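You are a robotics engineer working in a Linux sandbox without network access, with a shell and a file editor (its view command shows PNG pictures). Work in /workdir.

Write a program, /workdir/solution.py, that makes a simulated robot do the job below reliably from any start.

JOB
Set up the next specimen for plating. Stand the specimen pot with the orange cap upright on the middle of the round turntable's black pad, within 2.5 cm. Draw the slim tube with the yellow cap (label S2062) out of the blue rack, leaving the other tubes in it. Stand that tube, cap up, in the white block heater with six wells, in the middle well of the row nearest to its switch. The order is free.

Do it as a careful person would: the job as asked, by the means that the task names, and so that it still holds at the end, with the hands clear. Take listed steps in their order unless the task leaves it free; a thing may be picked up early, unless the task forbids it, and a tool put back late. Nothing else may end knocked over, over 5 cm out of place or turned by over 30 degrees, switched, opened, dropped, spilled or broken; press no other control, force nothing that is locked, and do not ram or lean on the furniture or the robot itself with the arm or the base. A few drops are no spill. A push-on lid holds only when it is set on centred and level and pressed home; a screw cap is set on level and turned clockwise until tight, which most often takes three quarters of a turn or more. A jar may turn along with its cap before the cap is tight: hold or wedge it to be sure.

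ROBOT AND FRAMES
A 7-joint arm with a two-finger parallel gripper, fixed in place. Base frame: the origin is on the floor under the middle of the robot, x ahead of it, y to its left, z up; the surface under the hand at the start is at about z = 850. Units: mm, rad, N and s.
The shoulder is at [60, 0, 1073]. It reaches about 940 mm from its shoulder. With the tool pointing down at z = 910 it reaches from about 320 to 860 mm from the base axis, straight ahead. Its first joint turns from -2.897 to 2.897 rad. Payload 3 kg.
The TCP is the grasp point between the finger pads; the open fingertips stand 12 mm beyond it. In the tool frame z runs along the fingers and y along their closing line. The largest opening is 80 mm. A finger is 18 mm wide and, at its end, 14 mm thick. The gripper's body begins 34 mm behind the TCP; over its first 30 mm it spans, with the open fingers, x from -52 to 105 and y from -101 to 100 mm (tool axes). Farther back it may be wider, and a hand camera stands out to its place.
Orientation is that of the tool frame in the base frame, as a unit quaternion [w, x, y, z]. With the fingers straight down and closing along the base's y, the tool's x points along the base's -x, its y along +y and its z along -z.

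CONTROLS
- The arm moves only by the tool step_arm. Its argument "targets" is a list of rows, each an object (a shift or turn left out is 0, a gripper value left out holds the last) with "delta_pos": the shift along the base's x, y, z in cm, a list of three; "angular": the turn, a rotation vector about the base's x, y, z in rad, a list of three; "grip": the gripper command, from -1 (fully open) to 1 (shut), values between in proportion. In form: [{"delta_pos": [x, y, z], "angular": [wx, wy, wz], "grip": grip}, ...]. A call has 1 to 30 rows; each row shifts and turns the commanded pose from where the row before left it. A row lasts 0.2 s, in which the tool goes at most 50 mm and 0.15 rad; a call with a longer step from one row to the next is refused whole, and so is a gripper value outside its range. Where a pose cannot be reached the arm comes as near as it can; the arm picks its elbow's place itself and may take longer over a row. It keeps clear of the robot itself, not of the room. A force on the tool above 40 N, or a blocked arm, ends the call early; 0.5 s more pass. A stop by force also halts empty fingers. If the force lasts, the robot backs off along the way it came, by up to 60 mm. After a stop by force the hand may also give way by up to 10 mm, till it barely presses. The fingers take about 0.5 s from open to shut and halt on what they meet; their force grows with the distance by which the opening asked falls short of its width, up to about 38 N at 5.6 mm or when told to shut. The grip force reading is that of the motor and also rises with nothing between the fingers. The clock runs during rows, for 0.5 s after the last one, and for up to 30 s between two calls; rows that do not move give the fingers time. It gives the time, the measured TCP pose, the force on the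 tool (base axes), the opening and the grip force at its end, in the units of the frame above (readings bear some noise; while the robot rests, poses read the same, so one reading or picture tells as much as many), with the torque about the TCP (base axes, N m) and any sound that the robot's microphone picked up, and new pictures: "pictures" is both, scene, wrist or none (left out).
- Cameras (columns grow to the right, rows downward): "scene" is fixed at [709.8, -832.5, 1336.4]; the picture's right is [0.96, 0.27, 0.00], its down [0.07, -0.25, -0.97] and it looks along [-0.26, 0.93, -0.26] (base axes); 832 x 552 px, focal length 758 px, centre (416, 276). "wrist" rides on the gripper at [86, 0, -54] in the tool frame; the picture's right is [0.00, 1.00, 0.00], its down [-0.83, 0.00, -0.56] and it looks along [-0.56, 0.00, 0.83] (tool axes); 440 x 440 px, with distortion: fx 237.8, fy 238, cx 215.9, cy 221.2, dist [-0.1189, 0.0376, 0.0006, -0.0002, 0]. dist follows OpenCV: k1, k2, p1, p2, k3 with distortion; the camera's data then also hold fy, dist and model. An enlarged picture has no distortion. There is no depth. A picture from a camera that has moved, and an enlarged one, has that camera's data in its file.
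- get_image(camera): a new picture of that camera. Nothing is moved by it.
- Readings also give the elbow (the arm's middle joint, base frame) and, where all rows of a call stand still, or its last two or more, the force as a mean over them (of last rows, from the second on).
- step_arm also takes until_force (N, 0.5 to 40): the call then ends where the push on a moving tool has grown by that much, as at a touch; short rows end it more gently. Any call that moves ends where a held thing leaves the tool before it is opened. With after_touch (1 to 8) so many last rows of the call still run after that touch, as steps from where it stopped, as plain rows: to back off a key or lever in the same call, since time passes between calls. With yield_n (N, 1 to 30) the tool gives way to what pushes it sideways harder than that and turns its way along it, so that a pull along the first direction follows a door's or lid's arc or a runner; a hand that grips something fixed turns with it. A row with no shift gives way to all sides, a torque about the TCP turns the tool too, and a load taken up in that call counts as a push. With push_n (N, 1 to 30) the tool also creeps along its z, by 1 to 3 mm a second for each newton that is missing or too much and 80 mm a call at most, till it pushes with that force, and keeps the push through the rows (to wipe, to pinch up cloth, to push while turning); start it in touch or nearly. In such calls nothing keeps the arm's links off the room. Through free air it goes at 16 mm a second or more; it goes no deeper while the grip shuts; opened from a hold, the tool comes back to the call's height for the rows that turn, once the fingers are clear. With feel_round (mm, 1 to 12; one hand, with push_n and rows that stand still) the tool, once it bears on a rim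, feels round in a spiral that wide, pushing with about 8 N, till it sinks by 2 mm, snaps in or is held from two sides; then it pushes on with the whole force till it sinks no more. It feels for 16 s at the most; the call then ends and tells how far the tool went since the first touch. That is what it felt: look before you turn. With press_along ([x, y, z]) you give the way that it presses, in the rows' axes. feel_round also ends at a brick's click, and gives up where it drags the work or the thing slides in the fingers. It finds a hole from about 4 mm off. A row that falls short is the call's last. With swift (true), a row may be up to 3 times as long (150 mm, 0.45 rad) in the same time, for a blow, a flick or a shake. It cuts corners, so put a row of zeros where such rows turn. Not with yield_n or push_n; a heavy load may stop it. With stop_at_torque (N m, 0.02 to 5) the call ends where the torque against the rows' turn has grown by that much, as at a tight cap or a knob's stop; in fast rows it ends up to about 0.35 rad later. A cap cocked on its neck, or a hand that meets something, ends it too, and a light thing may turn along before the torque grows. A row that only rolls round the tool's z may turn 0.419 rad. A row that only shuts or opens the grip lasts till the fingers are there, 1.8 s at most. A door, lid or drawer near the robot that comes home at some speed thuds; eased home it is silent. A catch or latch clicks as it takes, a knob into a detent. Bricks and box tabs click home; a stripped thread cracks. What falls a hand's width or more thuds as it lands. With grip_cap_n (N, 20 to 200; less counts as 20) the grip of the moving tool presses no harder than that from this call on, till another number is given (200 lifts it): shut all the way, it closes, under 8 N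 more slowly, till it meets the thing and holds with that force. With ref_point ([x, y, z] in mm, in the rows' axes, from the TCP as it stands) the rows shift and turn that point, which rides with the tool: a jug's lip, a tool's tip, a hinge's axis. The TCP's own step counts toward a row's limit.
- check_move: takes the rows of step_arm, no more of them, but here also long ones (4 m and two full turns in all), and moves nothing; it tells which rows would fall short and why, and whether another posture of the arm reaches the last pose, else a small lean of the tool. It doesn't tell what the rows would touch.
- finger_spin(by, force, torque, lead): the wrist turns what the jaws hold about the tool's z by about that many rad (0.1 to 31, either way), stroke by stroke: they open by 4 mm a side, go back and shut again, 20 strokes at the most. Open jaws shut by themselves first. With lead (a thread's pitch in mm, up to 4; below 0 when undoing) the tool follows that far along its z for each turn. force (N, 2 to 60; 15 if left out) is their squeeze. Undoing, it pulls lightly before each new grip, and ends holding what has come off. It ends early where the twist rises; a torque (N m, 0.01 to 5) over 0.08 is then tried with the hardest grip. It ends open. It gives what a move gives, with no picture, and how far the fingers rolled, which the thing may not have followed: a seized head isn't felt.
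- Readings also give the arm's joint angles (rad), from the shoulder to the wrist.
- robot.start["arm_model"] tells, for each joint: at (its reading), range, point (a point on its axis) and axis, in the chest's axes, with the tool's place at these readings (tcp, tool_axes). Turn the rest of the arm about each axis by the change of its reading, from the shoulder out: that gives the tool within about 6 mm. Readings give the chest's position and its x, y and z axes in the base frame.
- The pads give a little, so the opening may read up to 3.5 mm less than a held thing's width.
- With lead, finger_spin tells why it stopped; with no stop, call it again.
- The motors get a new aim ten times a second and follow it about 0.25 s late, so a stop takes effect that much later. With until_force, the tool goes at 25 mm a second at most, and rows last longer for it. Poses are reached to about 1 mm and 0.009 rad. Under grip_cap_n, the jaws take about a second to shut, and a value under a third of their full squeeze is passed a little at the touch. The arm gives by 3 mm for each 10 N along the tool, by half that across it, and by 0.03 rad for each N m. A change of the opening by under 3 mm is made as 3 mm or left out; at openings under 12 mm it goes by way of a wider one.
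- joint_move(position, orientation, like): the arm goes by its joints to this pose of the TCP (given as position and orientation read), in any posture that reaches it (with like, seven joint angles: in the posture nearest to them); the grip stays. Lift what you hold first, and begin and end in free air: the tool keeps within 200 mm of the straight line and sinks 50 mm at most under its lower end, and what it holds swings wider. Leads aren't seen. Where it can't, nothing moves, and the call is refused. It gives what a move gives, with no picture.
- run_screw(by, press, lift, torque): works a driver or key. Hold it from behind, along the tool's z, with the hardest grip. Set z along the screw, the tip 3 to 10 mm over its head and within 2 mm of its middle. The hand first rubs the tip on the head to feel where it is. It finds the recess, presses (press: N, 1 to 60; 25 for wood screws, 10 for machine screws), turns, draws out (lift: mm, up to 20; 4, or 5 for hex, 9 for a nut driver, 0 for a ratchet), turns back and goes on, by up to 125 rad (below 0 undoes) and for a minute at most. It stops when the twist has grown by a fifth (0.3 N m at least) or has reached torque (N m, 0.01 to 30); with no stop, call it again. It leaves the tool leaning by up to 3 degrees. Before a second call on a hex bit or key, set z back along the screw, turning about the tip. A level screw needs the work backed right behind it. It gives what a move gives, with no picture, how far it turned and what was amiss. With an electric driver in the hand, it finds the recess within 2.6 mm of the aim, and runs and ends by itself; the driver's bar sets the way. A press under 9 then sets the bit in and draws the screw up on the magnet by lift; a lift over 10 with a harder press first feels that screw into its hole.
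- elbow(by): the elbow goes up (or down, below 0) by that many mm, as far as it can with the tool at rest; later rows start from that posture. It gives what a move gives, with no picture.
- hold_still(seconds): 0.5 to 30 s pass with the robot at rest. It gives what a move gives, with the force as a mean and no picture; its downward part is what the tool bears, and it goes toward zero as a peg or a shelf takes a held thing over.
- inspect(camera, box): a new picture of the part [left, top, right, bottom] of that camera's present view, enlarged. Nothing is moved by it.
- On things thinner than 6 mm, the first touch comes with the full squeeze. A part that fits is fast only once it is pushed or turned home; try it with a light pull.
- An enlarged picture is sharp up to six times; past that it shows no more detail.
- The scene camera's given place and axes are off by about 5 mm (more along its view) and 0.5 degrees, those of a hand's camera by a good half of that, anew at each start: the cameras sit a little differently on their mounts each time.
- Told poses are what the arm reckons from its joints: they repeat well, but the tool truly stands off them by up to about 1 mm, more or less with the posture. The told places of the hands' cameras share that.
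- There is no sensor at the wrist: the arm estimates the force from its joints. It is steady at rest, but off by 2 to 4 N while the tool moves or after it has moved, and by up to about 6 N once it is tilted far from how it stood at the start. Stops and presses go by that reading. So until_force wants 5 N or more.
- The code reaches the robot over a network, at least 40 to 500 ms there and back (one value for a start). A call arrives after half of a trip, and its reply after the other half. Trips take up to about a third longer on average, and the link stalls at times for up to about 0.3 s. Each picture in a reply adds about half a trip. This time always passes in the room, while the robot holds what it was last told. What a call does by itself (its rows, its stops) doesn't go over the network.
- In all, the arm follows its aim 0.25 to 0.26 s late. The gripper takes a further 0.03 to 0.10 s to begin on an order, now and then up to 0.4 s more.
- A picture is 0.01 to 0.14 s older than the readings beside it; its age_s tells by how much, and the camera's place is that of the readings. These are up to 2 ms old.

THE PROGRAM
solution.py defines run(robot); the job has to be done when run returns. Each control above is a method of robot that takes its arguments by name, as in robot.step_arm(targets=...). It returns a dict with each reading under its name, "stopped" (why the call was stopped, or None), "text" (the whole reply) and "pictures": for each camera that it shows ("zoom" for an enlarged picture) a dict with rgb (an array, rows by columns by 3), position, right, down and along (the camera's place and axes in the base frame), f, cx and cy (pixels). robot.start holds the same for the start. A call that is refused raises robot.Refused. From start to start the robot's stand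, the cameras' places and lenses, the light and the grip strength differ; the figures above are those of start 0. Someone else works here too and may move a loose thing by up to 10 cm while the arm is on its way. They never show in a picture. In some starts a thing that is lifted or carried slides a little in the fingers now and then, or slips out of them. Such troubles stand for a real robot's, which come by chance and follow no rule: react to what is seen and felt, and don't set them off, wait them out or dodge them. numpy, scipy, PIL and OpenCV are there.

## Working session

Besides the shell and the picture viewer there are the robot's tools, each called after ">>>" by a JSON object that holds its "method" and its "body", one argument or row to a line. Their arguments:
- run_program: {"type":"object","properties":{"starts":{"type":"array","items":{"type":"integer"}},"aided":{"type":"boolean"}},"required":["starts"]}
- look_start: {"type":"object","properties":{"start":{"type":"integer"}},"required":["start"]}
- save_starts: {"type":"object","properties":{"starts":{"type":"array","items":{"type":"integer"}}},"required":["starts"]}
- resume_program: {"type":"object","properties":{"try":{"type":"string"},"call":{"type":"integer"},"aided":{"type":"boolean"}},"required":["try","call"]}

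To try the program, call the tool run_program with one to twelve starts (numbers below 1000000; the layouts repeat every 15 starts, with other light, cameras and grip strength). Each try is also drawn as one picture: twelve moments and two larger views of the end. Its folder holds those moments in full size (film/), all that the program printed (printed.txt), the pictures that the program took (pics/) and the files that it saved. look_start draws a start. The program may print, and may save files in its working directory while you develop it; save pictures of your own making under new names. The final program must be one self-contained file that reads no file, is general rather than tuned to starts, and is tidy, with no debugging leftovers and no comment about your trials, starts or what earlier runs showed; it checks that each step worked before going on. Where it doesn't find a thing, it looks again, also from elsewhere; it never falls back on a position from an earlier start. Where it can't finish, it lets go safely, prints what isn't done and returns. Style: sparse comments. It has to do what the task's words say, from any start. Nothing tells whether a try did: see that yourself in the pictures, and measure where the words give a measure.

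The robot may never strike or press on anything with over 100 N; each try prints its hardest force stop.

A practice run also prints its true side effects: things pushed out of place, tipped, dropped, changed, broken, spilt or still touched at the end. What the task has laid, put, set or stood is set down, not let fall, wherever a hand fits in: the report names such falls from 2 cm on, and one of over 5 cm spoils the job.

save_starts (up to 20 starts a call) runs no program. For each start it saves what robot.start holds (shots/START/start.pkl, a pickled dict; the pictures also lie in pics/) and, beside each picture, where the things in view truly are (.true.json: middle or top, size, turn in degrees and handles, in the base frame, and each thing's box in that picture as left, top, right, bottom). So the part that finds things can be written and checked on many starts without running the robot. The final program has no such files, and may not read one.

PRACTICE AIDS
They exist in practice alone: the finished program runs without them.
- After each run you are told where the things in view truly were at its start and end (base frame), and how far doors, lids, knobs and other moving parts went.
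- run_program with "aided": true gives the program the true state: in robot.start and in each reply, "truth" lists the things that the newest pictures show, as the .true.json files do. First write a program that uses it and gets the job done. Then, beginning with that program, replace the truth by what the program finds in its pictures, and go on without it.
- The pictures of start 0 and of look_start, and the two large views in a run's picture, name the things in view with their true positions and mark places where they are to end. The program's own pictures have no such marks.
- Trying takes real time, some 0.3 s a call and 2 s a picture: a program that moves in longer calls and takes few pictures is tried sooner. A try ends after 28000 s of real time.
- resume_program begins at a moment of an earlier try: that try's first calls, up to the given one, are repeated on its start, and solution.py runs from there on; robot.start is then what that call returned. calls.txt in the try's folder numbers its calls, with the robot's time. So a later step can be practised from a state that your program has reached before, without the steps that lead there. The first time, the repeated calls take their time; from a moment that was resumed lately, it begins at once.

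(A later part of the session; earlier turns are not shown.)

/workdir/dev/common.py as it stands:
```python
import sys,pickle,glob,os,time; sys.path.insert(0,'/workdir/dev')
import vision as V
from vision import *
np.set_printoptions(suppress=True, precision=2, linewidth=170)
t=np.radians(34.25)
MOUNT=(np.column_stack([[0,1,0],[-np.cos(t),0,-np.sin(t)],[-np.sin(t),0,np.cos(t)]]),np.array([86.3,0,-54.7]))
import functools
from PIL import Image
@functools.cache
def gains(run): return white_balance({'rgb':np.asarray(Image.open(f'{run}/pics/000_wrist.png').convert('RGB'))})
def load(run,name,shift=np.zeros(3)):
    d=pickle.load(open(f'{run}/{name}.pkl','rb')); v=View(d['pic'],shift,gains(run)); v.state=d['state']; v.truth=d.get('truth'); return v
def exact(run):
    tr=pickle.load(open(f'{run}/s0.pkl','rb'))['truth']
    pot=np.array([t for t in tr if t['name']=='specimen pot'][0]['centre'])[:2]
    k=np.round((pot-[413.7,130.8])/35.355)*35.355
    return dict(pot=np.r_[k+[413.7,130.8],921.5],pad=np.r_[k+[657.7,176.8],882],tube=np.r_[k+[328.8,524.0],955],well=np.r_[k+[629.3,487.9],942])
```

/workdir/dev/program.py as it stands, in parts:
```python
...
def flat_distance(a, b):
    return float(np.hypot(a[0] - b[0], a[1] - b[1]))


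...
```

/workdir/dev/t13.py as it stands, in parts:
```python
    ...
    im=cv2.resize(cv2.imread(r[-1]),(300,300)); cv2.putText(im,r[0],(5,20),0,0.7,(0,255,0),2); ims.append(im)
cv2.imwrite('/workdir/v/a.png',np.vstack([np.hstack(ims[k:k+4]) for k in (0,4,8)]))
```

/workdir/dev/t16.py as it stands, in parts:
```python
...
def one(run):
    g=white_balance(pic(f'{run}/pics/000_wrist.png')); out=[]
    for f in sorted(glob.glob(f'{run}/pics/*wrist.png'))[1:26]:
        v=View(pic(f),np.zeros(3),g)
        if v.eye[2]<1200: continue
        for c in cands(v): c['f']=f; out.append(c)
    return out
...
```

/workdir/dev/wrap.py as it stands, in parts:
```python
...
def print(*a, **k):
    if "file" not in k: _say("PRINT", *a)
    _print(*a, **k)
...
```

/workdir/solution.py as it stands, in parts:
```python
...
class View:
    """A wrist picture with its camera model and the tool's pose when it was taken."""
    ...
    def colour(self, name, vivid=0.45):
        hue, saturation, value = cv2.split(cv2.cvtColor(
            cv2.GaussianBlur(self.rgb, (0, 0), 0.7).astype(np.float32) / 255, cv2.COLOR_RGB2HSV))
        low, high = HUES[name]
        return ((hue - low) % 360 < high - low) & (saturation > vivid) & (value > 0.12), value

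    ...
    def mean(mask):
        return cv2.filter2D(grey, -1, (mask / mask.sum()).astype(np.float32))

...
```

>>> {"method": "run_program", "body": {
  "starts": [8100,8101,8102,8103,8104,8105,8106,8107,8108,8109,8110,8111]
}}

```text
start 8100: the program ran to its end; ended at 120 s after 89 calls; force stops 0; side effects: none; picture: runs/036_start8100/film.png
truly, at the start (base frame, mm): specimen pot middle [414.0, 131.0, 884.0], turned 135.0 degrees; turntable's pad top [658.0, 177.0, 882.0], turned 135.0 degrees; sample tube middle [329.0, 524.0, 903.0], turned -32.0 degrees; block heater's middle front well top [629.0, 488.0, 900.0], turned 135.0 degrees; pot cap middle [414.0, 131.0, 915.0], turned 135.0 degrees; pot cap middle [520.0, 25.0, 915.0], turned 135.0 degrees; specimen pot middle [520.0, 25.0, 884.0], turned 135.0 degrees; petri dish lid middle [559.0, 276.0, 861.0], turned -45.0 degrees; turntable disc middle [658.0, 177.0, 877.0], turned to 0.0 degrees (shut 0.0, open 360.0); blood agar dish middle [559.0, 276.0, 857.0], turned -45.0 degrees; plate turntable middle [658.0, 177.0, 860.0], turned -45.0 degrees; petri dish lid middle [474.0, 354.0, 861.0], turned -20.0 degrees; wire loop middle [749.0, 73.0, 960.0], turned 135.0 degrees; chocolate agar dish middle [474.0, 354.0, 857.0], turned -20.0 degrees; wire loop middle [780.0, 42.0, 960.0], turned 135.0 degrees
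truly, at the end (base frame, mm): specimen pot middle [658.0, 177.0, 916.0], turned 131.0 degrees; turntable's pad top [658.0, 177.0, 882.0], turned 135.0 degrees; sample tube middle [629.0, 488.0, 949.0], turned 8.0 degrees; block heater's middle front well top [629.0, 488.0, 900.0], turned 135.0 degrees; pot cap middle [658.0, 177.0, 947.0], turned 131.0 degrees; wire loop middle [749.0, 73.0, 960.0], turned 135.0 degrees; turntable disc middle [658.0, 177.0, 877.0], turned to 0.5 degrees (shut 0.0, open 360.0); wire loop middle [780.0, 42.0, 960.0], turned 135.0 degrees; pot cap middle [520.0, 25.0, 915.0], turned 135.0 degrees; plate turntable middle [658.0, 177.0, 860.0], turned -45.0 degrees; steriliser switch middle [732.0, 279.0, 897.0], turned to 0.0 degrees (shut 0.0, open 90.0); petri dish lid middle [559.0, 276.0, 861.0], turned -45.0 degrees; specimen pot middle [520.0, 25.0, 884.0], turned 135.0 degrees; blood agar dish middle [559.0, 276.0, 857.0], turned -45.0 degrees; loop stand middle [760.0, 53.0, 872.0], turned -45.0 degrees; loop steriliser middle [778.0, 311.0, 936.0], turned -45.0 degrees
truly, parts that move: turntable disc turns from 0 (shut) to 360 (open) degrees: 0 at the start, 0 to 0.5 on the way, 0.5 at the end; steriliser switch turns from 0 (shut) to 90 (open) degrees: 0 at the start, 0 to 0 on the way, 0 at the end; block heater switch turns from 0 (shut) to 90 (open) degrees: 0 at the start, 0 to 0 on the way, 0 at the end; mixer cup slides from 0 (shut) to 4 (open) mm: -0 at the start, -0 to -0 on the way, -0 at the end; vortex mixer switch turns from 0 (shut) to 90 (open) degrees: 0 at the start, 0 to 0 on the way, 0 at the end
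Done.

start 8101: the program ran to its end; ended at 125 s after 87 calls; force stops 0; side effects: none; picture: runs/036_start8101/film.png
truly, at the start (base frame, mm): specimen pot middle [484.0, 272.0, 884.0], turned 135.0 degrees; turntable's pad top [728.0, 318.0, 882.0], turned 135.0 degrees; sample tube middle [400.0, 665.0, 903.0], turned -32.0 degrees; block heater's middle front well top [700.0, 629.0, 900.0], turned 135.0 degrees; pot cap middle [484.0, 272.0, 915.0], turned 135.0 degrees; tube cap middle [400.0, 614.0, 948.0], turned -54.0 degrees; tube cap middle [374.0, 640.0, 948.0], turned -65.0 degrees; tube cap middle [450.0, 614.0, 948.0], turned -21.0 degrees; sample tube middle [400.0, 614.0, 903.0], turned -54.0 degrees; pot cap middle [590.0, 166.0, 915.0], turned 135.0 degrees; tube cap middle [400.0, 665.0, 948.0], turned -32.0 degrees; sample tube middle [374.0, 640.0, 903.0], turned -65.0 degrees
truly, at the end (base frame, mm): specimen pot middle [729.0, 318.0, 916.0], turned 128.0 degrees; turntable's pad top [728.0, 318.0, 882.0], turned 135.0 degrees; sample tube middle [700.0, 629.0, 949.0], turned 13.0 degrees; block heater's middle front well top [700.0, 629.0, 900.0], turned 135.0 degrees; pot cap middle [729.0, 318.0, 947.0], turned 128.0 degrees; wire loop middle [820.0, 215.0, 960.0], turned 135.0 degrees; turntable disc middle [728.0, 318.0, 877.0], turned to -0.0 degrees (shut 0.0, open 360.0); wire loop middle [851.0, 183.0, 960.0], turned 135.0 degrees; pot cap middle [590.0, 166.0, 915.0], turned 135.0 degrees; plate turntable middle [728.0, 318.0, 860.0], turned -45.0 degrees; steriliser switch middle [803.0, 421.0, 897.0], turned to 0.0 degrees (shut 0.0, open 90.0); petri dish lid middle [629.0, 417.0, 861.0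], turned -45.0 degrees; specimen pot middle [590.0, 166.0, 884.0], turned 135.0 degrees; blood agar dish middle [629.0, 417.0, 857.0], turned -45.0 degrees; loop stand middle [831.0, 194.0, 872.0], turned -45.0 degrees; loop steriliser middle [849.0, 453.0, 936.0], turned -45.0 degrees
truly, parts that move: block heater switch turns from 0 (shut) to 90 (open) degrees: 0 at the start, 0 to 0 on the way, 0 at the end; mixer cup slides from 0 (shut) to 4 (open) mm: -0 at the start, -0 to -0 on the way, -0 at the end; steriliser switch turns from 0 (shut) to 90 (open) degrees: 0 at the start, 0 to 0 on the way, 0 at the end; vortex mixer switch turns from 0 (shut) to 90 (open) degrees: 0 at the start, 0 to 0 on the way, 0 at the end; turntable disc turns from 0 (shut) to 360 (open) degrees: 0 at the start, 0 to 0 on the way, -0 at the end
Done.

start 8102: the program ran to its end; ended at 157 s after 89 calls; force stops 0; side effects: none; picture: runs/036_start8102/film.png
truly, at the start (base frame, mm): specimen pot middle [520.0, 237.0, 884.0], turned 135.0 degrees; turntable's pad top [764.0, 283.0, 882.0], turned 135.0 degrees; sample tube middle [435.0, 630.0, 903.0], turned -32.0 degrees; block heater's middle front well top [735.0, 594.0, 900.0], turned 135.0 degrees; pot cap middle [520.0, 237.0, 915.0], turned 135.0 degrees; pot cap middle [626.0, 131.0, 915.0], turned 135.0 degrees; specimen pot middle [626.0, 131.0, 884.0], turned 135.0 degrees; petri dish lid middle [665.0, 382.0, 861.0], turned -45.0 degrees; petri dish lid middle [580.0, 460.0, 861.0], turned -20.0 degrees; blood agar dish middle [665.0, 382.0, 857.0], turned -45.0 degrees; chocolate agar dish middle [580.0, 460.0, 857.0], turned -20.0 degrees
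truly, at the end (base frame, mm): specimen pot middle [765.0, 283.0, 916.0], turned 130.0 degrees; turntable's pad top [764.0, 283.0, 882.0], turned 135.0 degrees; sample tube middle [735.0, 595.0, 949.0], turned 10.0 degrees; block heater's middle front well top [735.0, 594.0, 900.0], turned 135.0 degrees; pot cap middle [765.0, 283.0, 947.0], turned 130.0 degrees; wire loop middle [855.0, 179.0, 960.0], turned 135.0 degrees; turntable disc middle [764.0, 283.0, 877.0], turned to -0.5 degrees (shut 0.0, open 360.0); wire loop middle [886.0, 148.0, 960.0], turned 135.0 degrees; pot cap middle [626.0, 131.0, 915.0], turned 135.0 degrees; plate turntable middle [764.0, 283.0, 860.0], turned -45.0 degrees; steriliser switch middle [838.0, 385.0, 897.0], turned to 0.0 degrees (shut 0.0, open 90.0); petri dish lid middle [665.0, 382.0, 861.0], turned -45.0 degrees; specimen pot middle [626.0, 131.0, 884.0], turned 135.0 degrees; blood agar dish middle [665.0, 382.0, 857.0], turned -45.0 degrees; loop stand middle [866.0, 159.0, 872.0], turned -45.0 degrees; loop steriliser middle [884.0, 417.0, 936.0], turned -45.0 degrees
truly, parts that move: turntable disc turns from 0 (shut) to 360 (open) degrees: 0 at the start, -0.5 to 0 on the way, -0.5 at the end; block heater switch turns from 0 (shut) to 90 (open) degrees: 0 at the start, 0 to 0 on the way, 0 at the end; mixer cup slides from 0 (shut) to 4 (open) mm: -0 at the start, -0 to -0 on the way, -0 at the end; vortex mixer switch turns from 0 (shut) to 90 (open) degrees: 0 at the start, 0 to 0 on the way, 0 at the end; steriliser switch turns from 0 (shut) to 90 (open) degrees: 0 at the start, 0 to 0 on the way, 0 at the end
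Done.

start 8103: the program ran to its end; ended at 133 s after 89 calls; force stops 0; side effects: none; picture: runs/036_start8103/film.png
truly, at the start (base frame, mm): specimen pot middle [449.0, 166.0, 884.0], turned 135.0 degrees; turntable's pad top [693.0, 212.0, 882.0], turned 135.0 degrees; sample tube middle [364.0, 559.0, 903.0], turned -32.0 degrees; block heater's middle front well top [665.0, 523.0, 900.0], turned 135.0 degrees; tube cap middle [364.0, 508.0, 948.0], turned -54.0 degrees; tube cap middle [415.0, 508.0, 948.0], turned -21.0 degrees; pot cap middle [449.0, 166.0, 915.0], turned 135.0 degrees; tube cap middle [339.0, 534.0, 948.0], turned -65.0 degrees; sample tube middle [364.0, 508.0, 903.0], turned -54.0 degrees; tube cap middle [364.0, 559.0, 948.0], turned -32.0 degrees; sample tube middle [415.0, 508.0, 903.0], turned -21.0 degrees; petri dish lid middle [509.0, 389.0, 861.0], turned -20.0 degrees; sample tube middle [339.0, 534.0, 903.0], turned -65.0 degrees; chocolate agar dish middle [509.0, 389.0, 857.0], turned -20.0 degrees; tube cap middle [339.0, 585.0, 948.0], turned -43.0 degrees; blue tube rack middle [364.0, 534.0, 875.0], turned -45.0 degrees
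truly, at the end (base frame, mm): specimen pot middle [692.0, 211.0, 916.0], turned 126.0 degrees; turntable's pad top [693.0, 212.0, 882.0], turned 134.0 degrees; sample tube middle [665.0, 523.0, 949.0], turned 9.0 degrees; block heater's middle front well top [665.0, 523.0, 900.0], turned 135.0 degrees; pot cap middle [692.0, 211.0, 947.0], turned 126.0 degrees; wire loop middle [784.0, 108.0, 960.0], turned 135.0 degrees; turntable disc middle [693.0, 212.0, 877.0], turned to -0.8 degrees (shut 0.0, open 360.0); wire loop middle [816.0, 77.0, 960.0], turned 135.0 degrees; pot cap middle [555.0, 60.0, 915.0], turned 135.0 degrees; plate turntable middle [693.0, 212.0, 860.0], turned -45.0 degrees; steriliser switch middle [767.0, 315.0, 897.0], turned to 0.0 degrees (shut 0.0, open 90.0); petri dish lid middle [594.0, 311.0, 861.0], turned -45.0 degrees; specimen pot middle [555.0, 60.0, 884.0], turned 135.0 degrees; blood agar dish middle [594.0, 311.0, 857.0], turned -45.0 degrees; loop stand middle [795.0, 88.0, 872.0], turned -45.0 degrees; loop steriliser middle [813.0, 346.0, 936.0], turned -45.0 degrees
truly, parts that move: block heater switch turns from 0 (shut) to 90 (open) degrees: 0 at the start, 0 to 0 on the way, 0 at the end; mixer cup slides from 0 (shut) to 4 (open) mm: -0 at the start, -0 to -0 on the way, -0 at the end; vortex mixer switch turns from 0 (shut) to 90 (open) degrees: 0 at the start, 0 to 0 on the way, 0 at the end; steriliser switch turns from 0 (shut) to 90 (open) degrees: 0 at the start, 0 to 0 on the way, 0 at the end; turntable disc turns from 0 (shut) to 360 (open) degrees: 0 at the start, -0.8 to 0 on the way, -0.8 at the end
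Done.

start 8104: the program ran to its end; ended at 99 s after 89 calls; force stops 0; side effects: none; picture: runs/036_start8104/film.png
truly, at the start (base frame, mm): specimen pot middle [449.0, 237.0, 884.0], turned 135.0 degrees; turntable's pad top [693.0, 283.0, 882.0], turned 135.0 degrees; sample tube middle [364.0, 630.0, 903.0], turned -32.0 degrees; block heater's middle front well top [665.0, 594.0, 900.0], turned 135.0 degrees; pot cap middle [449.0, 237.0, 915.0], turned 135.0 degrees; pot cap middle [555.0, 131.0, 915.0], turned 135.0 degrees; specimen pot middle [555.0, 131.0, 884.0], turned 135.0 degrees; wire loop middle [784.0, 179.0, 960.0], turned 135.0 degrees; turntable disc middle [693.0, 283.0, 877.0], turned to 0.0 degrees (shut 0.0, open 360.0)
truly, at the end (base frame, mm): specimen pot middle [693.0, 284.0, 916.0], turned 128.0 degrees; turntable's pad top [693.0, 283.0, 882.0], turned 135.0 degrees; sample tube middle [665.0, 594.0, 949.0], turned 12.0 degrees; block heater's middle front well top [665.0, 594.0, 900.0], turned 135.0 degrees; pot cap middle [693.0, 284.0, 947.0], turned 128.0 degrees; wire loop middle [784.0, 179.0, 960.0], turned 135.0 degrees; turntable disc middle [693.0, 283.0, 877.0], turned to 0.3 degrees (shut 0.0, open 360.0); wire loop middle [816.0, 148.0, 960.0], turned 135.0 degrees; pot cap middle [555.0, 131.0, 915.0], turned 135.0 degrees; plate turntable middle [693.0, 283.0, 860.0], turned -45.0 degrees; steriliser switch middle [767.0, 385.0, 897.0], turned to 0.0 degrees (shut 0.0, open 90.0); petri dish lid middle [594.0, 382.0, 861.0], turned -45.0 degrees; specimen pot middle [555.0, 131.0, 884.0], turned 135.0 degrees; blood agar dish middle [594.0, 382.0, 857.0], turned -45.0 degrees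; loop stand middle [795.0, 159.0, 872.0], turned -45.0 degrees; loop steriliser middle [813.0, 417.0, 936.0], turned -45.0 degrees
truly, parts that move: turntable disc turns from 0 (shut) to 360 (open) degrees: 0 at the start, 0 to 0.3 on the way, 0.3 at the end; steriliser switch turns from 0 (shut) to 90 (open) degrees: 0 at the start, 0 to 0 on the way, 0 at the end; block heater switch turns from 0 (shut) to 90 (open) degrees: 0 at the start, 0 to 0 on the way, 0 at the end; mixer cup slides from 0 (shut) to 4 (open) mm: -0 at the start, -0 to -0 on the way, -0 at the end; vortex mixer switch turns from 0 (shut) to 90 (open) degrees: 0 at the start, 0 to 0 on the way, 0 at the end
Done.

start 8105: the program ran to its end; ended at 125 s after 89 calls; force stops 0; side effects: none; picture: runs/036_start8105/film.png
truly, at the start (base frame, mm): specimen pot middle [378.0, 166.0, 884.0], turned 135.0 degrees; turntable's pad top [622.0, 212.0, 882.0], turned 135.0 degrees; sample tube middle [293.0, 559.0, 903.0], turned -32.0 degrees; block heater's middle front well top [594.0, 523.0, 900.0], turned 135.0 degrees; tube cap middle [268.0, 534.0, 948.0], turned -65.0 degrees; tube cap middle [293.0, 508.0, 948.0], turned -54.0 degrees; tube cap middle [268.0, 585.0, 948.0], turned -43.0 degrees; tube cap middle [293.0, 559.0, 948.0], turned -32.0 degrees; tube cap middle [344.0, 508.0, 948.0], turned -21.0 degrees; sample tube middle [268.0, 534.0, 903.0], turned -65.0 degrees; sample tube middle [293.0, 508.0, 903.0], turned -54.0 degrees; sample tube middle [268.0, 585.0, 903.0], turned -43.0 degrees; sample tube middle [344.0, 508.0, 903.0], turned -21.0 degrees; blue tube rack middle [293.0, 534.0, 875.0], turned -45.0 degrees; white tube rack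 middle [159.0, 668.0, 875.0], turned -45.0 degrees; vortex mixer switch middle [386.0, 643.0, 901.0], turned to 0.0 degrees (shut 0.0, open 90.0)
truly, at the end (base frame, mm): specimen pot middle [622.0, 212.0, 916.0], turned 129.0 degrees; turntable's pad top [622.0, 212.0, 882.0], turned 134.0 degrees; sample tube middle [594.0, 524.0, 949.0], turned 13.0 degrees; block heater's middle front well top [594.0, 523.0, 900.0], turned 135.0 degrees; pot cap middle [622.0, 212.0, 947.0], turned 129.0 degrees; wire loop middle [714.0, 108.0, 960.0], turned 135.0 degrees; turntable disc middle [622.0, 212.0, 877.0], turned to -1.0 degrees (shut 0.0, open 360.0); wire loop middle [745.0, 77.0, 960.0], turned 135.0 degrees; pot cap middle [484.0, 60.0, 915.0], turned 135.0 degrees; plate turntable middle [622.0, 212.0, 860.0], turned -45.0 degrees; steriliser switch middle [697.0, 315.0, 897.0], turned to 0.0 degrees (shut 0.0, open 90.0); petri dish lid middle [523.0, 311.0, 861.0], turned -45.0 degrees; specimen pot middle [484.0, 60.0, 884.0], turned 135.0 degrees; blood agar dish middle [523.0, 311.0, 857.0], turned -45.0 degrees; loop stand middle [725.0, 88.0, 872.0], turned -45.0 degrees; loop steriliser middle [742.0, 346.0, 936.0], turned -45.0 degrees
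truly, parts that move: vortex mixer switch turns from 0 (shut) to 90 (open) degrees: 0 at the start, 0 to 0 on the way, 0 at the end; block heater switch turns from 0 (shut) to 90 (open) degrees: 0 at the start, 0 to 0 on the way, 0 at the end; mixer cup slides from 0 (shut) to 4 (open) mm: -0 at the start, -0 to -0 on the way, -0 at the end; steriliser switch turns from 0 (shut) to 90 (open) degrees: 0 at the start, 0 to 0 on the way, 0 at the end; turntable disc turns from 0 (shut) to 360 (open) degrees: 0 at the start, -1 to 0 on the way, -1 at the end
Done.

start 8106: the program ran to its end; ended at 110 s after 89 calls; force stops 0; side effects: none; picture: runs/036_start8106/film.png
truly, at the start (base frame, mm): specimen pot middle [484.0, 131.0, 884.0], turned 135.0 degrees; turntable's pad top [728.0, 177.0, 882.0], turned 135.0 degrees; sample tube middle [400.0, 524.0, 903.0], turned -32.0 degrees; block heater's middle front well top [700.0, 488.0, 900.0], turned 135.0 degrees; tube cap middle [400.0, 473.0, 948.0], turned -54.0 degrees; tube cap middle [374.0, 499.0, 948.0], turned -65.0 degrees; tube cap middle [450.0, 473.0, 948.0], turned -21.0 degrees; tube cap middle [400.0, 524.0, 948.0], turned -32.0 degrees; sample tube middle [400.0, 473.0, 903.0], turned -54.0 degrees; tube cap middle [374.0, 549.0, 948.0], turned -43.0 degrees; sample tube middle [374.0, 499.0, 903.0], turned -65.0 degrees; sample tube middle [450.0, 473.0, 903.0], turned -21.0 degrees; blue tube rack middle [400.0, 499.0, 875.0], turned -45.0 degrees; sample tube middle [374.0, 549.0, 903.0], turned -43.0 degrees; pot cap middle [484.0, 131.0, 915.0], turned 135.0 degrees; petri dish lid middle [544.0, 354.0, 861.0], turned -20.0 degrees
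truly, at the end (base frame, mm): specimen pot middle [728.0, 176.0, 916.0], turned 133.0 degrees; turntable's pad top [728.0, 177.0, 882.0], turned 136.0 degrees; sample tube middle [701.0, 488.0, 949.0], turned 6.0 degrees; block heater's middle front well top [700.0, 488.0, 900.0], turned 135.0 degrees; pot cap middle [728.0, 176.0, 947.0], turned 133.0 degrees; wire loop middle [820.0, 73.0, 960.0], turned 135.0 degrees; turntable disc middle [728.0, 177.0, 877.0], turned to 1.3 degrees (shut 0.0, open 360.0); wire loop middle [851.0, 42.0, 960.0], turned 135.0 degrees; pot cap middle [590.0, 25.0, 915.0], turned 135.0 degrees; plate turntable middle [728.0, 177.0, 860.0], turned -45.0 degrees; steriliser switch middle [803.0, 279.0, 897.0], turned to 0.0 degrees (shut 0.0, open 90.0); petri dish lid middle [629.0, 276.0, 861.0], turned -45.0 degrees; specimen pot middle [590.0, 25.0, 884.0], turned 135.0 degrees; blood agar dish middle [629.0, 276.0, 857.0], turned -45.0 degrees; loop stand middle [831.0, 53.0, 872.0], turned -45.0 degrees; loop steriliser middle [849.0, 311.0, 936.0], turned -45.0 degrees
truly, parts that move: block heater switch turns from 0 (shut) to 90 (open) degrees: 0 at the start, 0 to 0 on the way, 0 at the end; mixer cup slides from 0 (shut) to 4 (open) mm: -0 at the start, -0 to -0 on the way, -0 at the end; vortex mixer switch turns from 0 (shut) to 90 (open) degrees: 0 at the start, 0 to 0 on the way, 0 at the end; steriliser switch turns from 0 (shut) to 90 (open) degrees: 0 at the start, 0 to 0 on the way, 0 at the end; turntable disc turns from 0 (shut) to 360 (open) degrees: 0 at the start, 0 to 1.3 on the way, 1.3 at the end
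Done.

start 8107: the program ran to its end; ended at 107 s after 91 calls; force stops 0; side effects: none; picture: runs/036_start8107/film.png
truly, at the start (base frame, mm): specimen pot middle [414.0, 131.0, 884.0], turned 135.0 degrees; turntable's pad top [658.0, 177.0, 882.0], turned 135.0 degrees; sample tube middle [329.0, 524.0, 903.0], turned -32.0 degrees; block heater's middle front well top [629.0, 488.0, 900.0], turned 135.0 degrees; tube cap middle [303.0, 499.0, 948.0], turned -65.0 degrees; tube cap middle [303.0, 549.0, 948.0], turned -43.0 degrees; tube cap middle [329.0, 473.0, 948.0], turned -54.0 degrees; tube cap middle [329.0, 524.0, 948.0], turned -32.0 degrees; tube cap middle [380.0, 473.0, 948.0], turned -21.0 degrees; sample tube middle [303.0, 499.0, 903.0], turned -65.0 degrees; sample tube middle [303.0, 549.0, 903.0], turned -43.0 degrees; sample tube middle [329.0, 473.0, 903.0], turned -54.0 degrees; sample tube middle [380.0, 473.0, 903.0], turned -21.0 degrees; blue tube rack middle [329.0, 499.0, 875.0], turned -45.0 degrees; white tube rack middle [194.0, 633.0, 875.0], turned -45.0 degrees; vortex mixer switch middle [421.0, 608.0, 901.0], turned to 0.0 degrees (shut 0.0, open 90.0)
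truly, at the end (base frame, mm): specimen pot middle [659.0, 177.0, 916.0], turned 131.0 degrees; turntable's pad top [658.0, 177.0, 882.0], turned 137.0 degrees; sample tube middle [629.0, 488.0, 949.0], turned 8.0 degrees; block heater's middle front well top [629.0, 488.0, 900.0], turned 135.0 degrees; pot cap middle [659.0, 177.0, 947.0], turned 131.0 degrees; wire loop middle [749.0, 73.0, 960.0], turned 135.0 degrees; turntable disc middle [658.0, 177.0, 877.0], turned to 1.6 degrees (shut 0.0, open 360.0); wire loop middle [780.0, 42.0, 960.0], turned 135.0 degrees; pot cap middle [520.0, 25.0, 915.0], turned 135.0 degrees; plate turntable middle [658.0, 177.0, 860.0], turned -45.0 degrees; steriliser switch middle [732.0, 279.0, 897.0], turned to 0.0 degrees (shut 0.0, open 90.0); petri dish lid middle [559.0, 276.0, 861.0], turned -45.0 degrees; specimen pot middle [520.0, 25.0, 884.0], turned 135.0 degrees; blood agar dish middle [559.0, 276.0, 857.0], turned -45.0 degrees; loop stand middle [760.0, 53.0, 872.0], turned -45.0 degrees; loop steriliser middle [778.0, 311.0, 936.0], turned -45.0 degrees
truly, parts that move: vortex mixer switch turns from 0 (shut) to 90 (open) degrees: 0 at the start, 0 to 0 on the way, 0 at the end; block heater switch turns from 0 (shut) to 90 (open) degrees: 0 at the start, 0 to 0 on the way, 0 at the end; mixer cup slides from 0 (shut) to 4 (open) mm: -0 at the start, -0 to -0 on the way, -0 at the end; steriliser switch turns from 0 (shut) to 90 (open) degrees: 0 at the start, 0 to 0 on the way, 0 at the end; turntable disc turns from 0 (shut) to 360 (open) degrees: 0 at the start, 0 to 1.6 on the way, 1.6 at the end
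Done.

start 8108: the program ran to its end; ended at 122 s after 89 calls; force stops 0; side effects: none; picture: runs/036_start8108/film.png
truly, at the start (base frame, mm): specimen pot middle [484.0, 272.0, 884.0], turned 135.0 degrees; turntable's pad top [728.0, 318.0, 882.0], turned 135.0 degrees; sample tube middle [400.0, 665.0, 903.0], turned -32.0 degrees; block heater's middle front well top [700.0, 629.0, 900.0], turned 135.0 degrees; pot cap middle [590.0, 166.0, 915.0], turned 135.0 degrees; pot cap middle [484.0, 272.0, 915.0], turned 135.0 degrees; specimen pot middle [590.0, 166.0, 884.0], turned 135.0 degrees
truly, at the end (base frame, mm): specimen pot middle [728.0, 319.0, 916.0], turned 128.0 degrees; turntable's pad top [728.0, 318.0, 882.0], turned 135.0 degrees; sample tube middle [701.0, 630.0, 949.0], turned 14.0 degrees; block heater's middle front well top [700.0, 629.0, 900.0], turned 135.0 degrees; pot cap middle [728.0, 319.0, 947.0], turned 128.0 degrees; wire loop middle [820.0, 215.0, 960.0], turned 135.0 degrees; turntable disc middle [728.0, 318.0, 877.0], turned to -0.0 degrees (shut 0.0, open 360.0); wire loop middle [851.0, 183.0, 960.0], turned 135.0 degrees; pot cap middle [590.0, 166.0, 915.0], turned 135.0 degrees; plate turntable middle [728.0, 318.0, 860.0], turned -45.0 degrees; steriliser switch middle [803.0, 421.0, 897.0], turned to 0.0 degrees (shut 0.0, open 90.0); petri dish lid middle [629.0, 417.0, 861.0], turned -45.0 degrees; specimen pot middle [590.0, 166.0, 884.0], turned 135.0 degrees; blood agar dish middle [629.0, 417.0, 857.0], turned -45.0 degrees; loop stand middle [831.0, 194.0, 872.0], turned -45.0 degrees; loop steriliser middle [849.0, 453.0, 936.0], turned -45.0 degrees
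truly, parts that move: turntable disc turns from 0 (shut) to 360 (open) degrees: 0 at the start, -0.1 to 0 on the way, -0 at the end; block heater switch turns from 0 (shut) to 90 (open) degrees: 0 at the start, 0 to 0 on the way, 0 at the end; mixer cup slides from 0 (shut) to 4 (open) mm: -0 at the start, -0 to -0 on the way, -0 at the end; steriliser switch turns from 0 (shut) to 90 (open) degrees: 0 at the start, 0 to 0 on the way, 0 at the end; vortex mixer switch turns from 0 (shut) to 90 (open) degrees: 0 at the start, 0 to 0 on the way, 0 at the end
Done.

start 8109: the program ran to its end; ended at 142 s after 87 calls; force stops 0; side effects: none; picture: runs/036_start8109/film.png
truly, at the start (base frame, mm): specimen pot middle [520.0, 237.0, 884.0], turned 135.0 degrees; turntable's pad top [764.0, 283.0, 882.0], turned 135.0 degrees; sample tube middle [435.0, 630.0, 903.0], turned -32.0 degrees; block heater's middle front well top [735.0, 594.0, 900.0], turned 135.0 degrees; pot cap middle [520.0, 237.0, 915.0], turned 135.0 degrees; pot cap middle [626.0, 131.0, 915.0], turned 135.0 degrees; specimen pot middle [626.0, 131.0, 884.0], turned 135.0 degrees; petri dish lid middle [665.0, 382.0, 861.0], turned -45.0 degrees; petri dish lid middle [580.0, 460.0, 861.0], turned -20.0 degrees; tube cap middle [486.0, 579.0, 948.0], turned -21.0 degrees; tube cap middle [435.0, 579.0, 948.0], turned -54.0 degrees; blood agar dish middle [665.0, 382.0, 857.0], turned -45.0 degrees; chocolate agar dish middle [580.0, 460.0, 857.0], turned -20.0 degrees; turntable disc middle [764.0, 283.0, 877.0], turned to 0.0 degrees (shut 0.0, open 360.0); tube cap middle [409.0, 605.0, 948.0], turned -65.0 degrees
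truly, at the end (base frame, mm): specimen pot middle [764.0, 283.0, 916.0], turned 130.0 degrees; turntable's pad top [764.0, 283.0, 882.0], turned 136.0 degrees; sample tube middle [736.0, 594.0, 949.0], turned 10.0 degrees; block heater's middle front well top [735.0, 594.0, 900.0], turned 135.0 degrees; pot cap middle [764.0, 283.0, 947.0], turned 130.0 degrees; wire loop middle [855.0, 179.0, 960.0], turned 135.0 degrees; turntable disc middle [764.0, 283.0, 877.0], turned to 0.5 degrees (shut 0.0, open 360.0); wire loop middle [886.0, 148.0, 960.0], turned 135.0 degrees; pot cap middle [626.0, 131.0, 915.0], turned 135.0 degrees; plate turntable middle [764.0, 283.0, 860.0], turned -45.0 degrees; steriliser switch middle [838.0, 385.0, 897.0], turned to 0.0 degrees (shut 0.0, open 90.0); petri dish lid middle [665.0, 382.0, 861.0], turned -45.0 degrees; specimen pot middle [626.0, 131.0, 884.0], turned 135.0 degrees; blood agar dish middle [665.0, 382.0, 857.0], turned -45.0 degrees; loop stand middle [866.0, 159.0, 872.0], turned -45.0 degrees; loop steriliser middle [884.0, 417.0, 936.0], turned -45.0 degrees
truly, parts that move: turntable disc turns from 0 (shut) to 360 (open) degrees: 0 at the start, 0 to 0.5 on the way, 0.5 at the end; block heater switch turns from 0 (shut) to 90 (open) degrees: 0 at the start, 0 to 0 on the way, 0 at the end; mixer cup slides from 0 (shut) to 4 (open) mm: -0 at the start, -0 to -0 on the way, -0 at the end; steriliser switch turns from 0 (shut) to 90 (open) degrees: 0 at the start, 0 to 0 on the way, 0 at the end; vortex mixer switch turns from 0 (shut) to 90 (open) degrees: 0 at the start, 0 to 0 on the way, 0 at the end
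Done.

start 8110: the program ran to its end; ended at 111 s after 98 calls; force stops 0; side effects: none; picture: runs/036_start8110/film.png
truly, at the start (base frame, mm): specimen pot middle [449.0, 166.0, 884.0], turned 135.0 degrees; turntable's pad top [693.0, 212.0, 882.0], turned 135.0 degrees; sample tube middle [364.0, 559.0, 903.0], turned -32.0 degrees; block heater's middle front well top [665.0, 523.0, 900.0], turned 135.0 degrees; tube cap middle [339.0, 534.0, 948.0], turned -65.0 degrees; tube cap middle [364.0, 508.0, 948.0], turned -54.0 degrees; tube cap middle [339.0, 585.0, 948.0], turned -43.0 degrees; tube cap middle [364.0, 559.0, 948.0], turned -32.0 degrees; tube cap middle [415.0, 508.0, 948.0], turned -21.0 degrees; sample tube middle [339.0, 534.0, 903.0], turned -65.0 degrees; sample tube middle [364.0, 508.0, 903.0], turned -54.0 degrees; sample tube middle [339.0, 585.0, 903.0], turned -43.0 degrees; sample tube middle [415.0, 508.0, 903.0], turned -21.0 degrees; blue tube rack middle [364.0, 534.0, 875.0], turned -45.0 degrees; white tube rack middle [230.0, 668.0, 875.0], turned -45.0 degrees; vortex mixer switch middle [457.0, 643.0, 901.0], turned to 0.0 degrees (shut 0.0, open 90.0)
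truly, at the end (base frame, mm): specimen pot middle [693.0, 211.0, 916.0], turned 130.0 degrees; turntable's pad top [693.0, 212.0, 882.0], turned 135.0 degrees; sample tube middle [665.0, 524.0, 949.0], turned 9.0 degrees; block heater's middle front well top [665.0, 523.0, 900.0], turned 135.0 degrees; pot cap middle [693.0, 211.0, 947.0], turned 130.0 degrees; wire loop middle [784.0, 108.0, 960.0], turned 135.0 degrees; turntable disc middle [693.0, 212.0, 877.0], turned to 0.5 degrees (shut 0.0, open 360.0); wire loop middle [816.0, 77.0, 960.0], turned 135.0 degrees; pot cap middle [555.0, 60.0, 915.0], turned 135.0 degrees; plate turntable middle [693.0, 212.0, 860.0], turned -45.0 degrees; steriliser switch middle [767.0, 315.0, 897.0], turned to 0.0 degrees (shut 0.0, open 90.0); petri dish lid middle [594.0, 311.0, 861.0], turned -45.0 degrees; specimen pot middle [555.0, 60.0, 884.0], turned 135.0 degrees; blood agar dish middle [594.0, 311.0, 857.0], turned -45.0 degrees; loop stand middle [795.0, 88.0, 872.0], turned -45.0 degrees; loop steriliser middle [813.0, 346.0, 936.0], turned -45.0 degrees
truly, parts that move: vortex mixer switch turns from 0 (shut) to 90 (open) degrees: 0 at the start, 0 to 0 on the way, 0 at the end; block heater switch turns from 0 (shut) to 90 (open) degrees: 0 at the start, 0 to 0 on the way, 0 at the end; mixer cup slides from 0 (shut) to 4 (open) mm: -0 at the start, -0 to -0 on the way, -0 at the end; steriliser switch turns from 0 (shut) to 90 (open) degrees: 0 at the start, 0 to 0 on the way, 0 at the end; turntable disc turns from 0 (shut) to 360 (open) degrees: 0 at the start, 0 to 0.5 on the way, 0.5 at the end
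Done.

start 8111: the program ran to its end; ended at 139 s after 89 calls; force stops 0; side effects: none; picture: runs/036_start8111/film.png
truly, at the start (base frame, mm): specimen pot middle [449.0, 237.0, 884.0], turned 135.0 degrees; turntable's pad top [693.0, 283.0, 882.0], turned 135.0 degrees; sample tube middle [364.0, 630.0, 903.0], turned -32.0 degrees; block heater's middle front well top [665.0, 594.0, 900.0], turned 135.0 degrees; pot cap middle [555.0, 131.0, 915.0], turned 135.0 degrees; pot cap middle [449.0, 237.0, 915.0], turned 135.0 degrees; specimen pot middle [555.0, 131.0, 884.0], turned 135.0 degrees; wire loop middle [784.0, 179.0, 960.0], turned 135.0 degrees; wire loop middle [816.0, 148.0, 960.0], turned 135.0 degrees; turntable disc middle [693.0, 283.0, 877.0], turned to 0.0 degrees (shut 0.0, open 360.0); plate turntable middle [693.0, 283.0, 860.0], turned -45.0 degrees; petri dish lid middle [594.0, 382.0, 861.0], turned -45.0 degrees; loop stand middle [795.0, 159.0, 872.0], turned -45.0 degrees; blood agar dish middle [594.0, 382.0, 857.0], turned -45.0 degrees
truly, at the end (base frame, mm): specimen pot middle [692.0, 282.0, 916.0], turned 131.0 degrees; turntable's pad top [693.0, 283.0, 882.0], turned 135.0 degrees; sample tube middle [665.0, 594.0, 949.0], turned 12.0 degrees; block heater's middle front well top [665.0, 594.0, 900.0], turned 135.0 degrees; pot cap middle [692.0, 282.0, 947.0], turned 131.0 degrees; wire loop middle [784.0, 179.0, 960.0], turned 135.0 degrees; turntable disc middle [693.0, 283.0, 877.0], turned to 0.1 degrees (shut 0.0, open 360.0); wire loop middle [816.0, 148.0, 960.0], turned 135.0 degrees; pot cap middle [555.0, 131.0, 915.0], turned 135.0 degrees; plate turntable middle [693.0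, 283.0, 860.0], turned -45.0 degrees; steriliser switch middle [767.0, 385.0, 897.0], turned to 0.0 degrees (shut 0.0, open 90.0); petri dish lid middle [594.0, 382.0, 861.0], turned -45.0 degrees; specimen pot middle [555.0, 131.0, 884.0], turned 135.0 degrees; blood agar dish middle [594.0, 382.0, 857.0], turned -45.0 degrees; loop stand middle [795.0, 159.0, 872.0], turned -45.0 degrees; loop steriliser middle [813.0, 417.0, 936.0], turned -45.0 degrees
truly, parts that move: turntable disc turns from 0 (shut) to 360 (open) degrees: 0 at the start, 0 to 0.1 on the way, 0.1 at the end; steriliser switch turns from 0 (shut) to 90 (open) degrees: 0 at the start, 0 to 0 on the way, 0 at the end; block heater switch turns from 0 (shut) to 90 (open) degrees: 0 at the start, 0 to 0 on the way, 0 at the end; mixer cup slides from 0 (shut) to 4 (open) mm: -0 at the start, -0 to -0 on the way, -0 at the end; vortex mixer switch turns from 0 (shut) to 90 (open) degrees: 0 at the start, 0 to 0 on the way, 0 at the end
Done.
```

```bash
cd /workdir && md5sum solution.py runs/036_start8100/solution.py && sed -n '1,3p' runs/036_start8110/calls.txt | cut -c1-220; diff <(awk '{print $2,$3,$4}' runs/036_start8110/calls.txt | sed 's/[0-9.]\+//g') <(awk '{print $2,$3,$4}' runs/036_start8103/calls.txt| sed 's/[0-9.]\+//g') | head -30
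cd dev && python3 - <<'E'
from common import *
import json
from PIL import Image
def pic(f):
    d=json.load(open(f.replace('.png','.json'))); d['rgb']=np.asarray(Image.open(f).convert('RGB')); return d
# apparent size of the orange cap in the wrist pictures while the pot is in the fingers
for run in sorted(glob.glob('/workdir/runs/036_*')):
    g=gains(run); out=[]
    for f in sorted(glob.glob(run+'/pics/*wrist.png'))[1:]:
        v=View(pic(f),np.zeros(3),g)
        if v.tcp[2]<1000 and abs(v.tool[2,2]+1)<0.01:
            m=v.colour('orange')[0]; out.append((int(v.tcp[2]),int(np.nonzero(m[:,200:232].mean(1)>0.5)[0].min()) if m.sum()>300 else None))
    print(run[-4:],out)
E
```

```text
bc106cb26ade86843b64270887d3ee56  solution.py
bc106cb26ade86843b64270887d3ee56  runs/036_start8100/solution.py
1 6.7 s joint_move
2 6.7 s inspect
3 7.2 s get_image
8,9d7
<  s joint_move
<  s get_image
30,36d27
<  s step_arm
<  s inspect
<  s step_arm
<  s inspect
<  s step_arm
<  s step_arm
<  s step_arm
8100 [(984, 262), (954, 263), (931, 307)]
8101 [(985, 275), (954, 336), (931, 318)]
8102 [(984, 254), (954, 253), (931, 311)]
8103 [(984, 294), (955, 294), (932, 296)]
8104 [(984, 273), (955, 351), (931, 329)]
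8105 [(984, 253), (954, 251), (932, 242)]
8106 [(984, 323), (955, 323), (932, 307)]
8107 [(984, 257), (954, 261), (932, 305)]
8108 [(985, 281), (954, 339), (931, 320)]
8109 [(985, 261), (954, 262), (931, 253)]
8110 [(984, 266), (954, 268), (931, 316)]
8111 [(984, 275), (955, 327), (932, 307)]
```

View /workdir/runs/036_start8110/film.png

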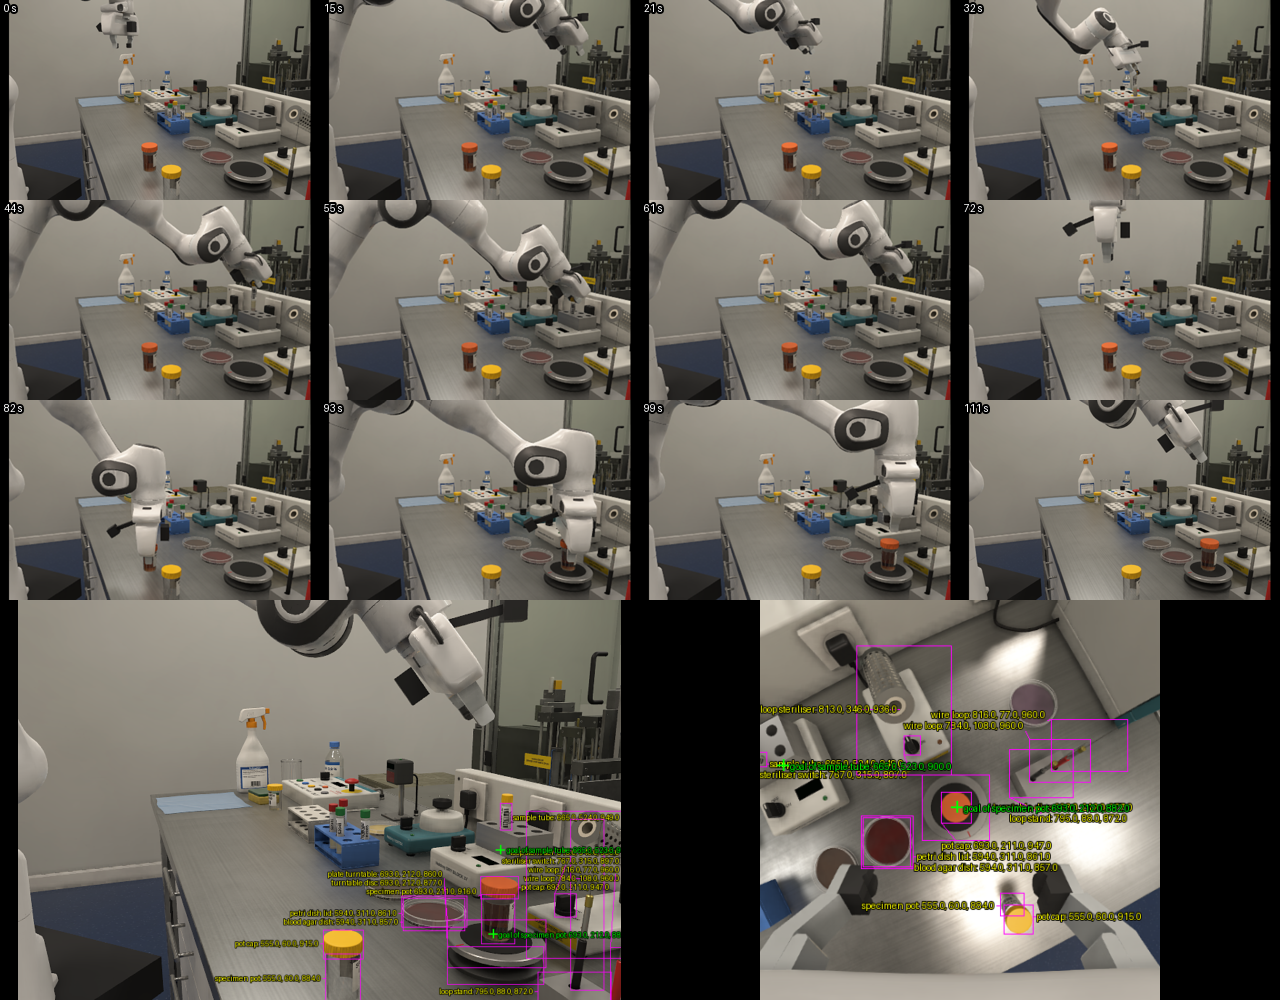

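```bash
cd /workdir/dev && python3 - <<'E'
from common import *
import json
from PIL import Image
def pic(f):
    d=json.load(open(f.replace('.png','.json'))); d['rgb']=np.asarray(Image.open(f).convert('RGB')); return d
run='/workdir/runs/036_start8110'
print(' | '.join(l.strip() for l in open(run+'/calls.txt').readlines()[27:52]))
for f in sorted(glob.glob(run+'/pics/*zoom.png')):
    v=View(pic(f),np.zeros(3))
    if flat_distance(v.tcp,[665,523])<20: print(f[-12:-9],v.tcp,end='; ')
print()
ims=[]
for run in sorted(glob.glob('/workdir/runs/036_*')):
    g=gains(run); vs=[View(pic(f),np.zeros(3),g) for f in sorted(glob.glob(run+'/pics/*wrist.png'))[1:]]
    vs=[v for v in vs if v.tcp[2]<1000 and abs(v.tool[2,2]+1)<0.01]
    im=np.ascontiguousarray(vs[1].rgb[220:440,110:330,::-1]); cv2.putText(im,run[-4:],(5,20),0,0.7,(0,255,0),2); ims.append(im)
cv2.imwrite('/workdir/v/a.png',np.vstack([np.hstack(ims[:6]),np.hstack(ims[6:])]))
E
```

```text
28 35.3 s step_arm | 29 35.4 s inspect | 30 36.5 s step_arm | 31 36.6 s inspect | 32 37.6 s step_arm | 33 37.7 s inspect | 34 38.8 s step_arm | 35 41.2 s step_arm | 36 42.4 s step_arm | 37 43.6 s step_arm | 38 43.7 s inspect | 39 44.8 s step_arm | 40 44.9 s inspect | 41 45.9 s step_arm | 42 46.0 s inspect | 43 47.0 s step_arm | 44 49.4 s step_arm | 45 51.6 s step_arm | 46 54.4 s step_arm | 47 55.4 s step_arm | 48 56.2 s step_arm | 49 57.2 s step_arm | 50 58.2 s step_arm | 51 58.3 s inspect | 52 59.6 s step_arm
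012 [ 647.57  514.43 1155.38]; 013 [ 647.57  514.43 1155.38]; 034 [ 665.4   523.78 1072.16]; 036 [ 663.18  524.12 1048.58]; 039 [ 665.48  524.05 1048.88]; 045 [ 665.42  524.43 1050.73]; 047 [ 663.5   523.53 1049.34]; 049 [ 665.27  524.54 1048.45]; 060 [ 664.83  525.02 1006.32]; 062 [ 664.98  525.06 1056.42]; 
```

View /workdir/v/a.png

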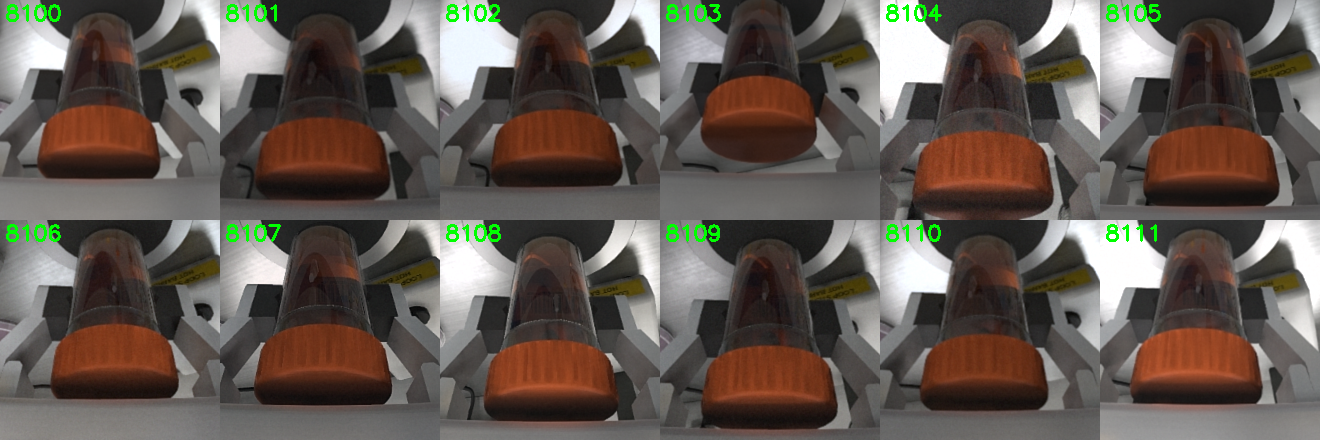

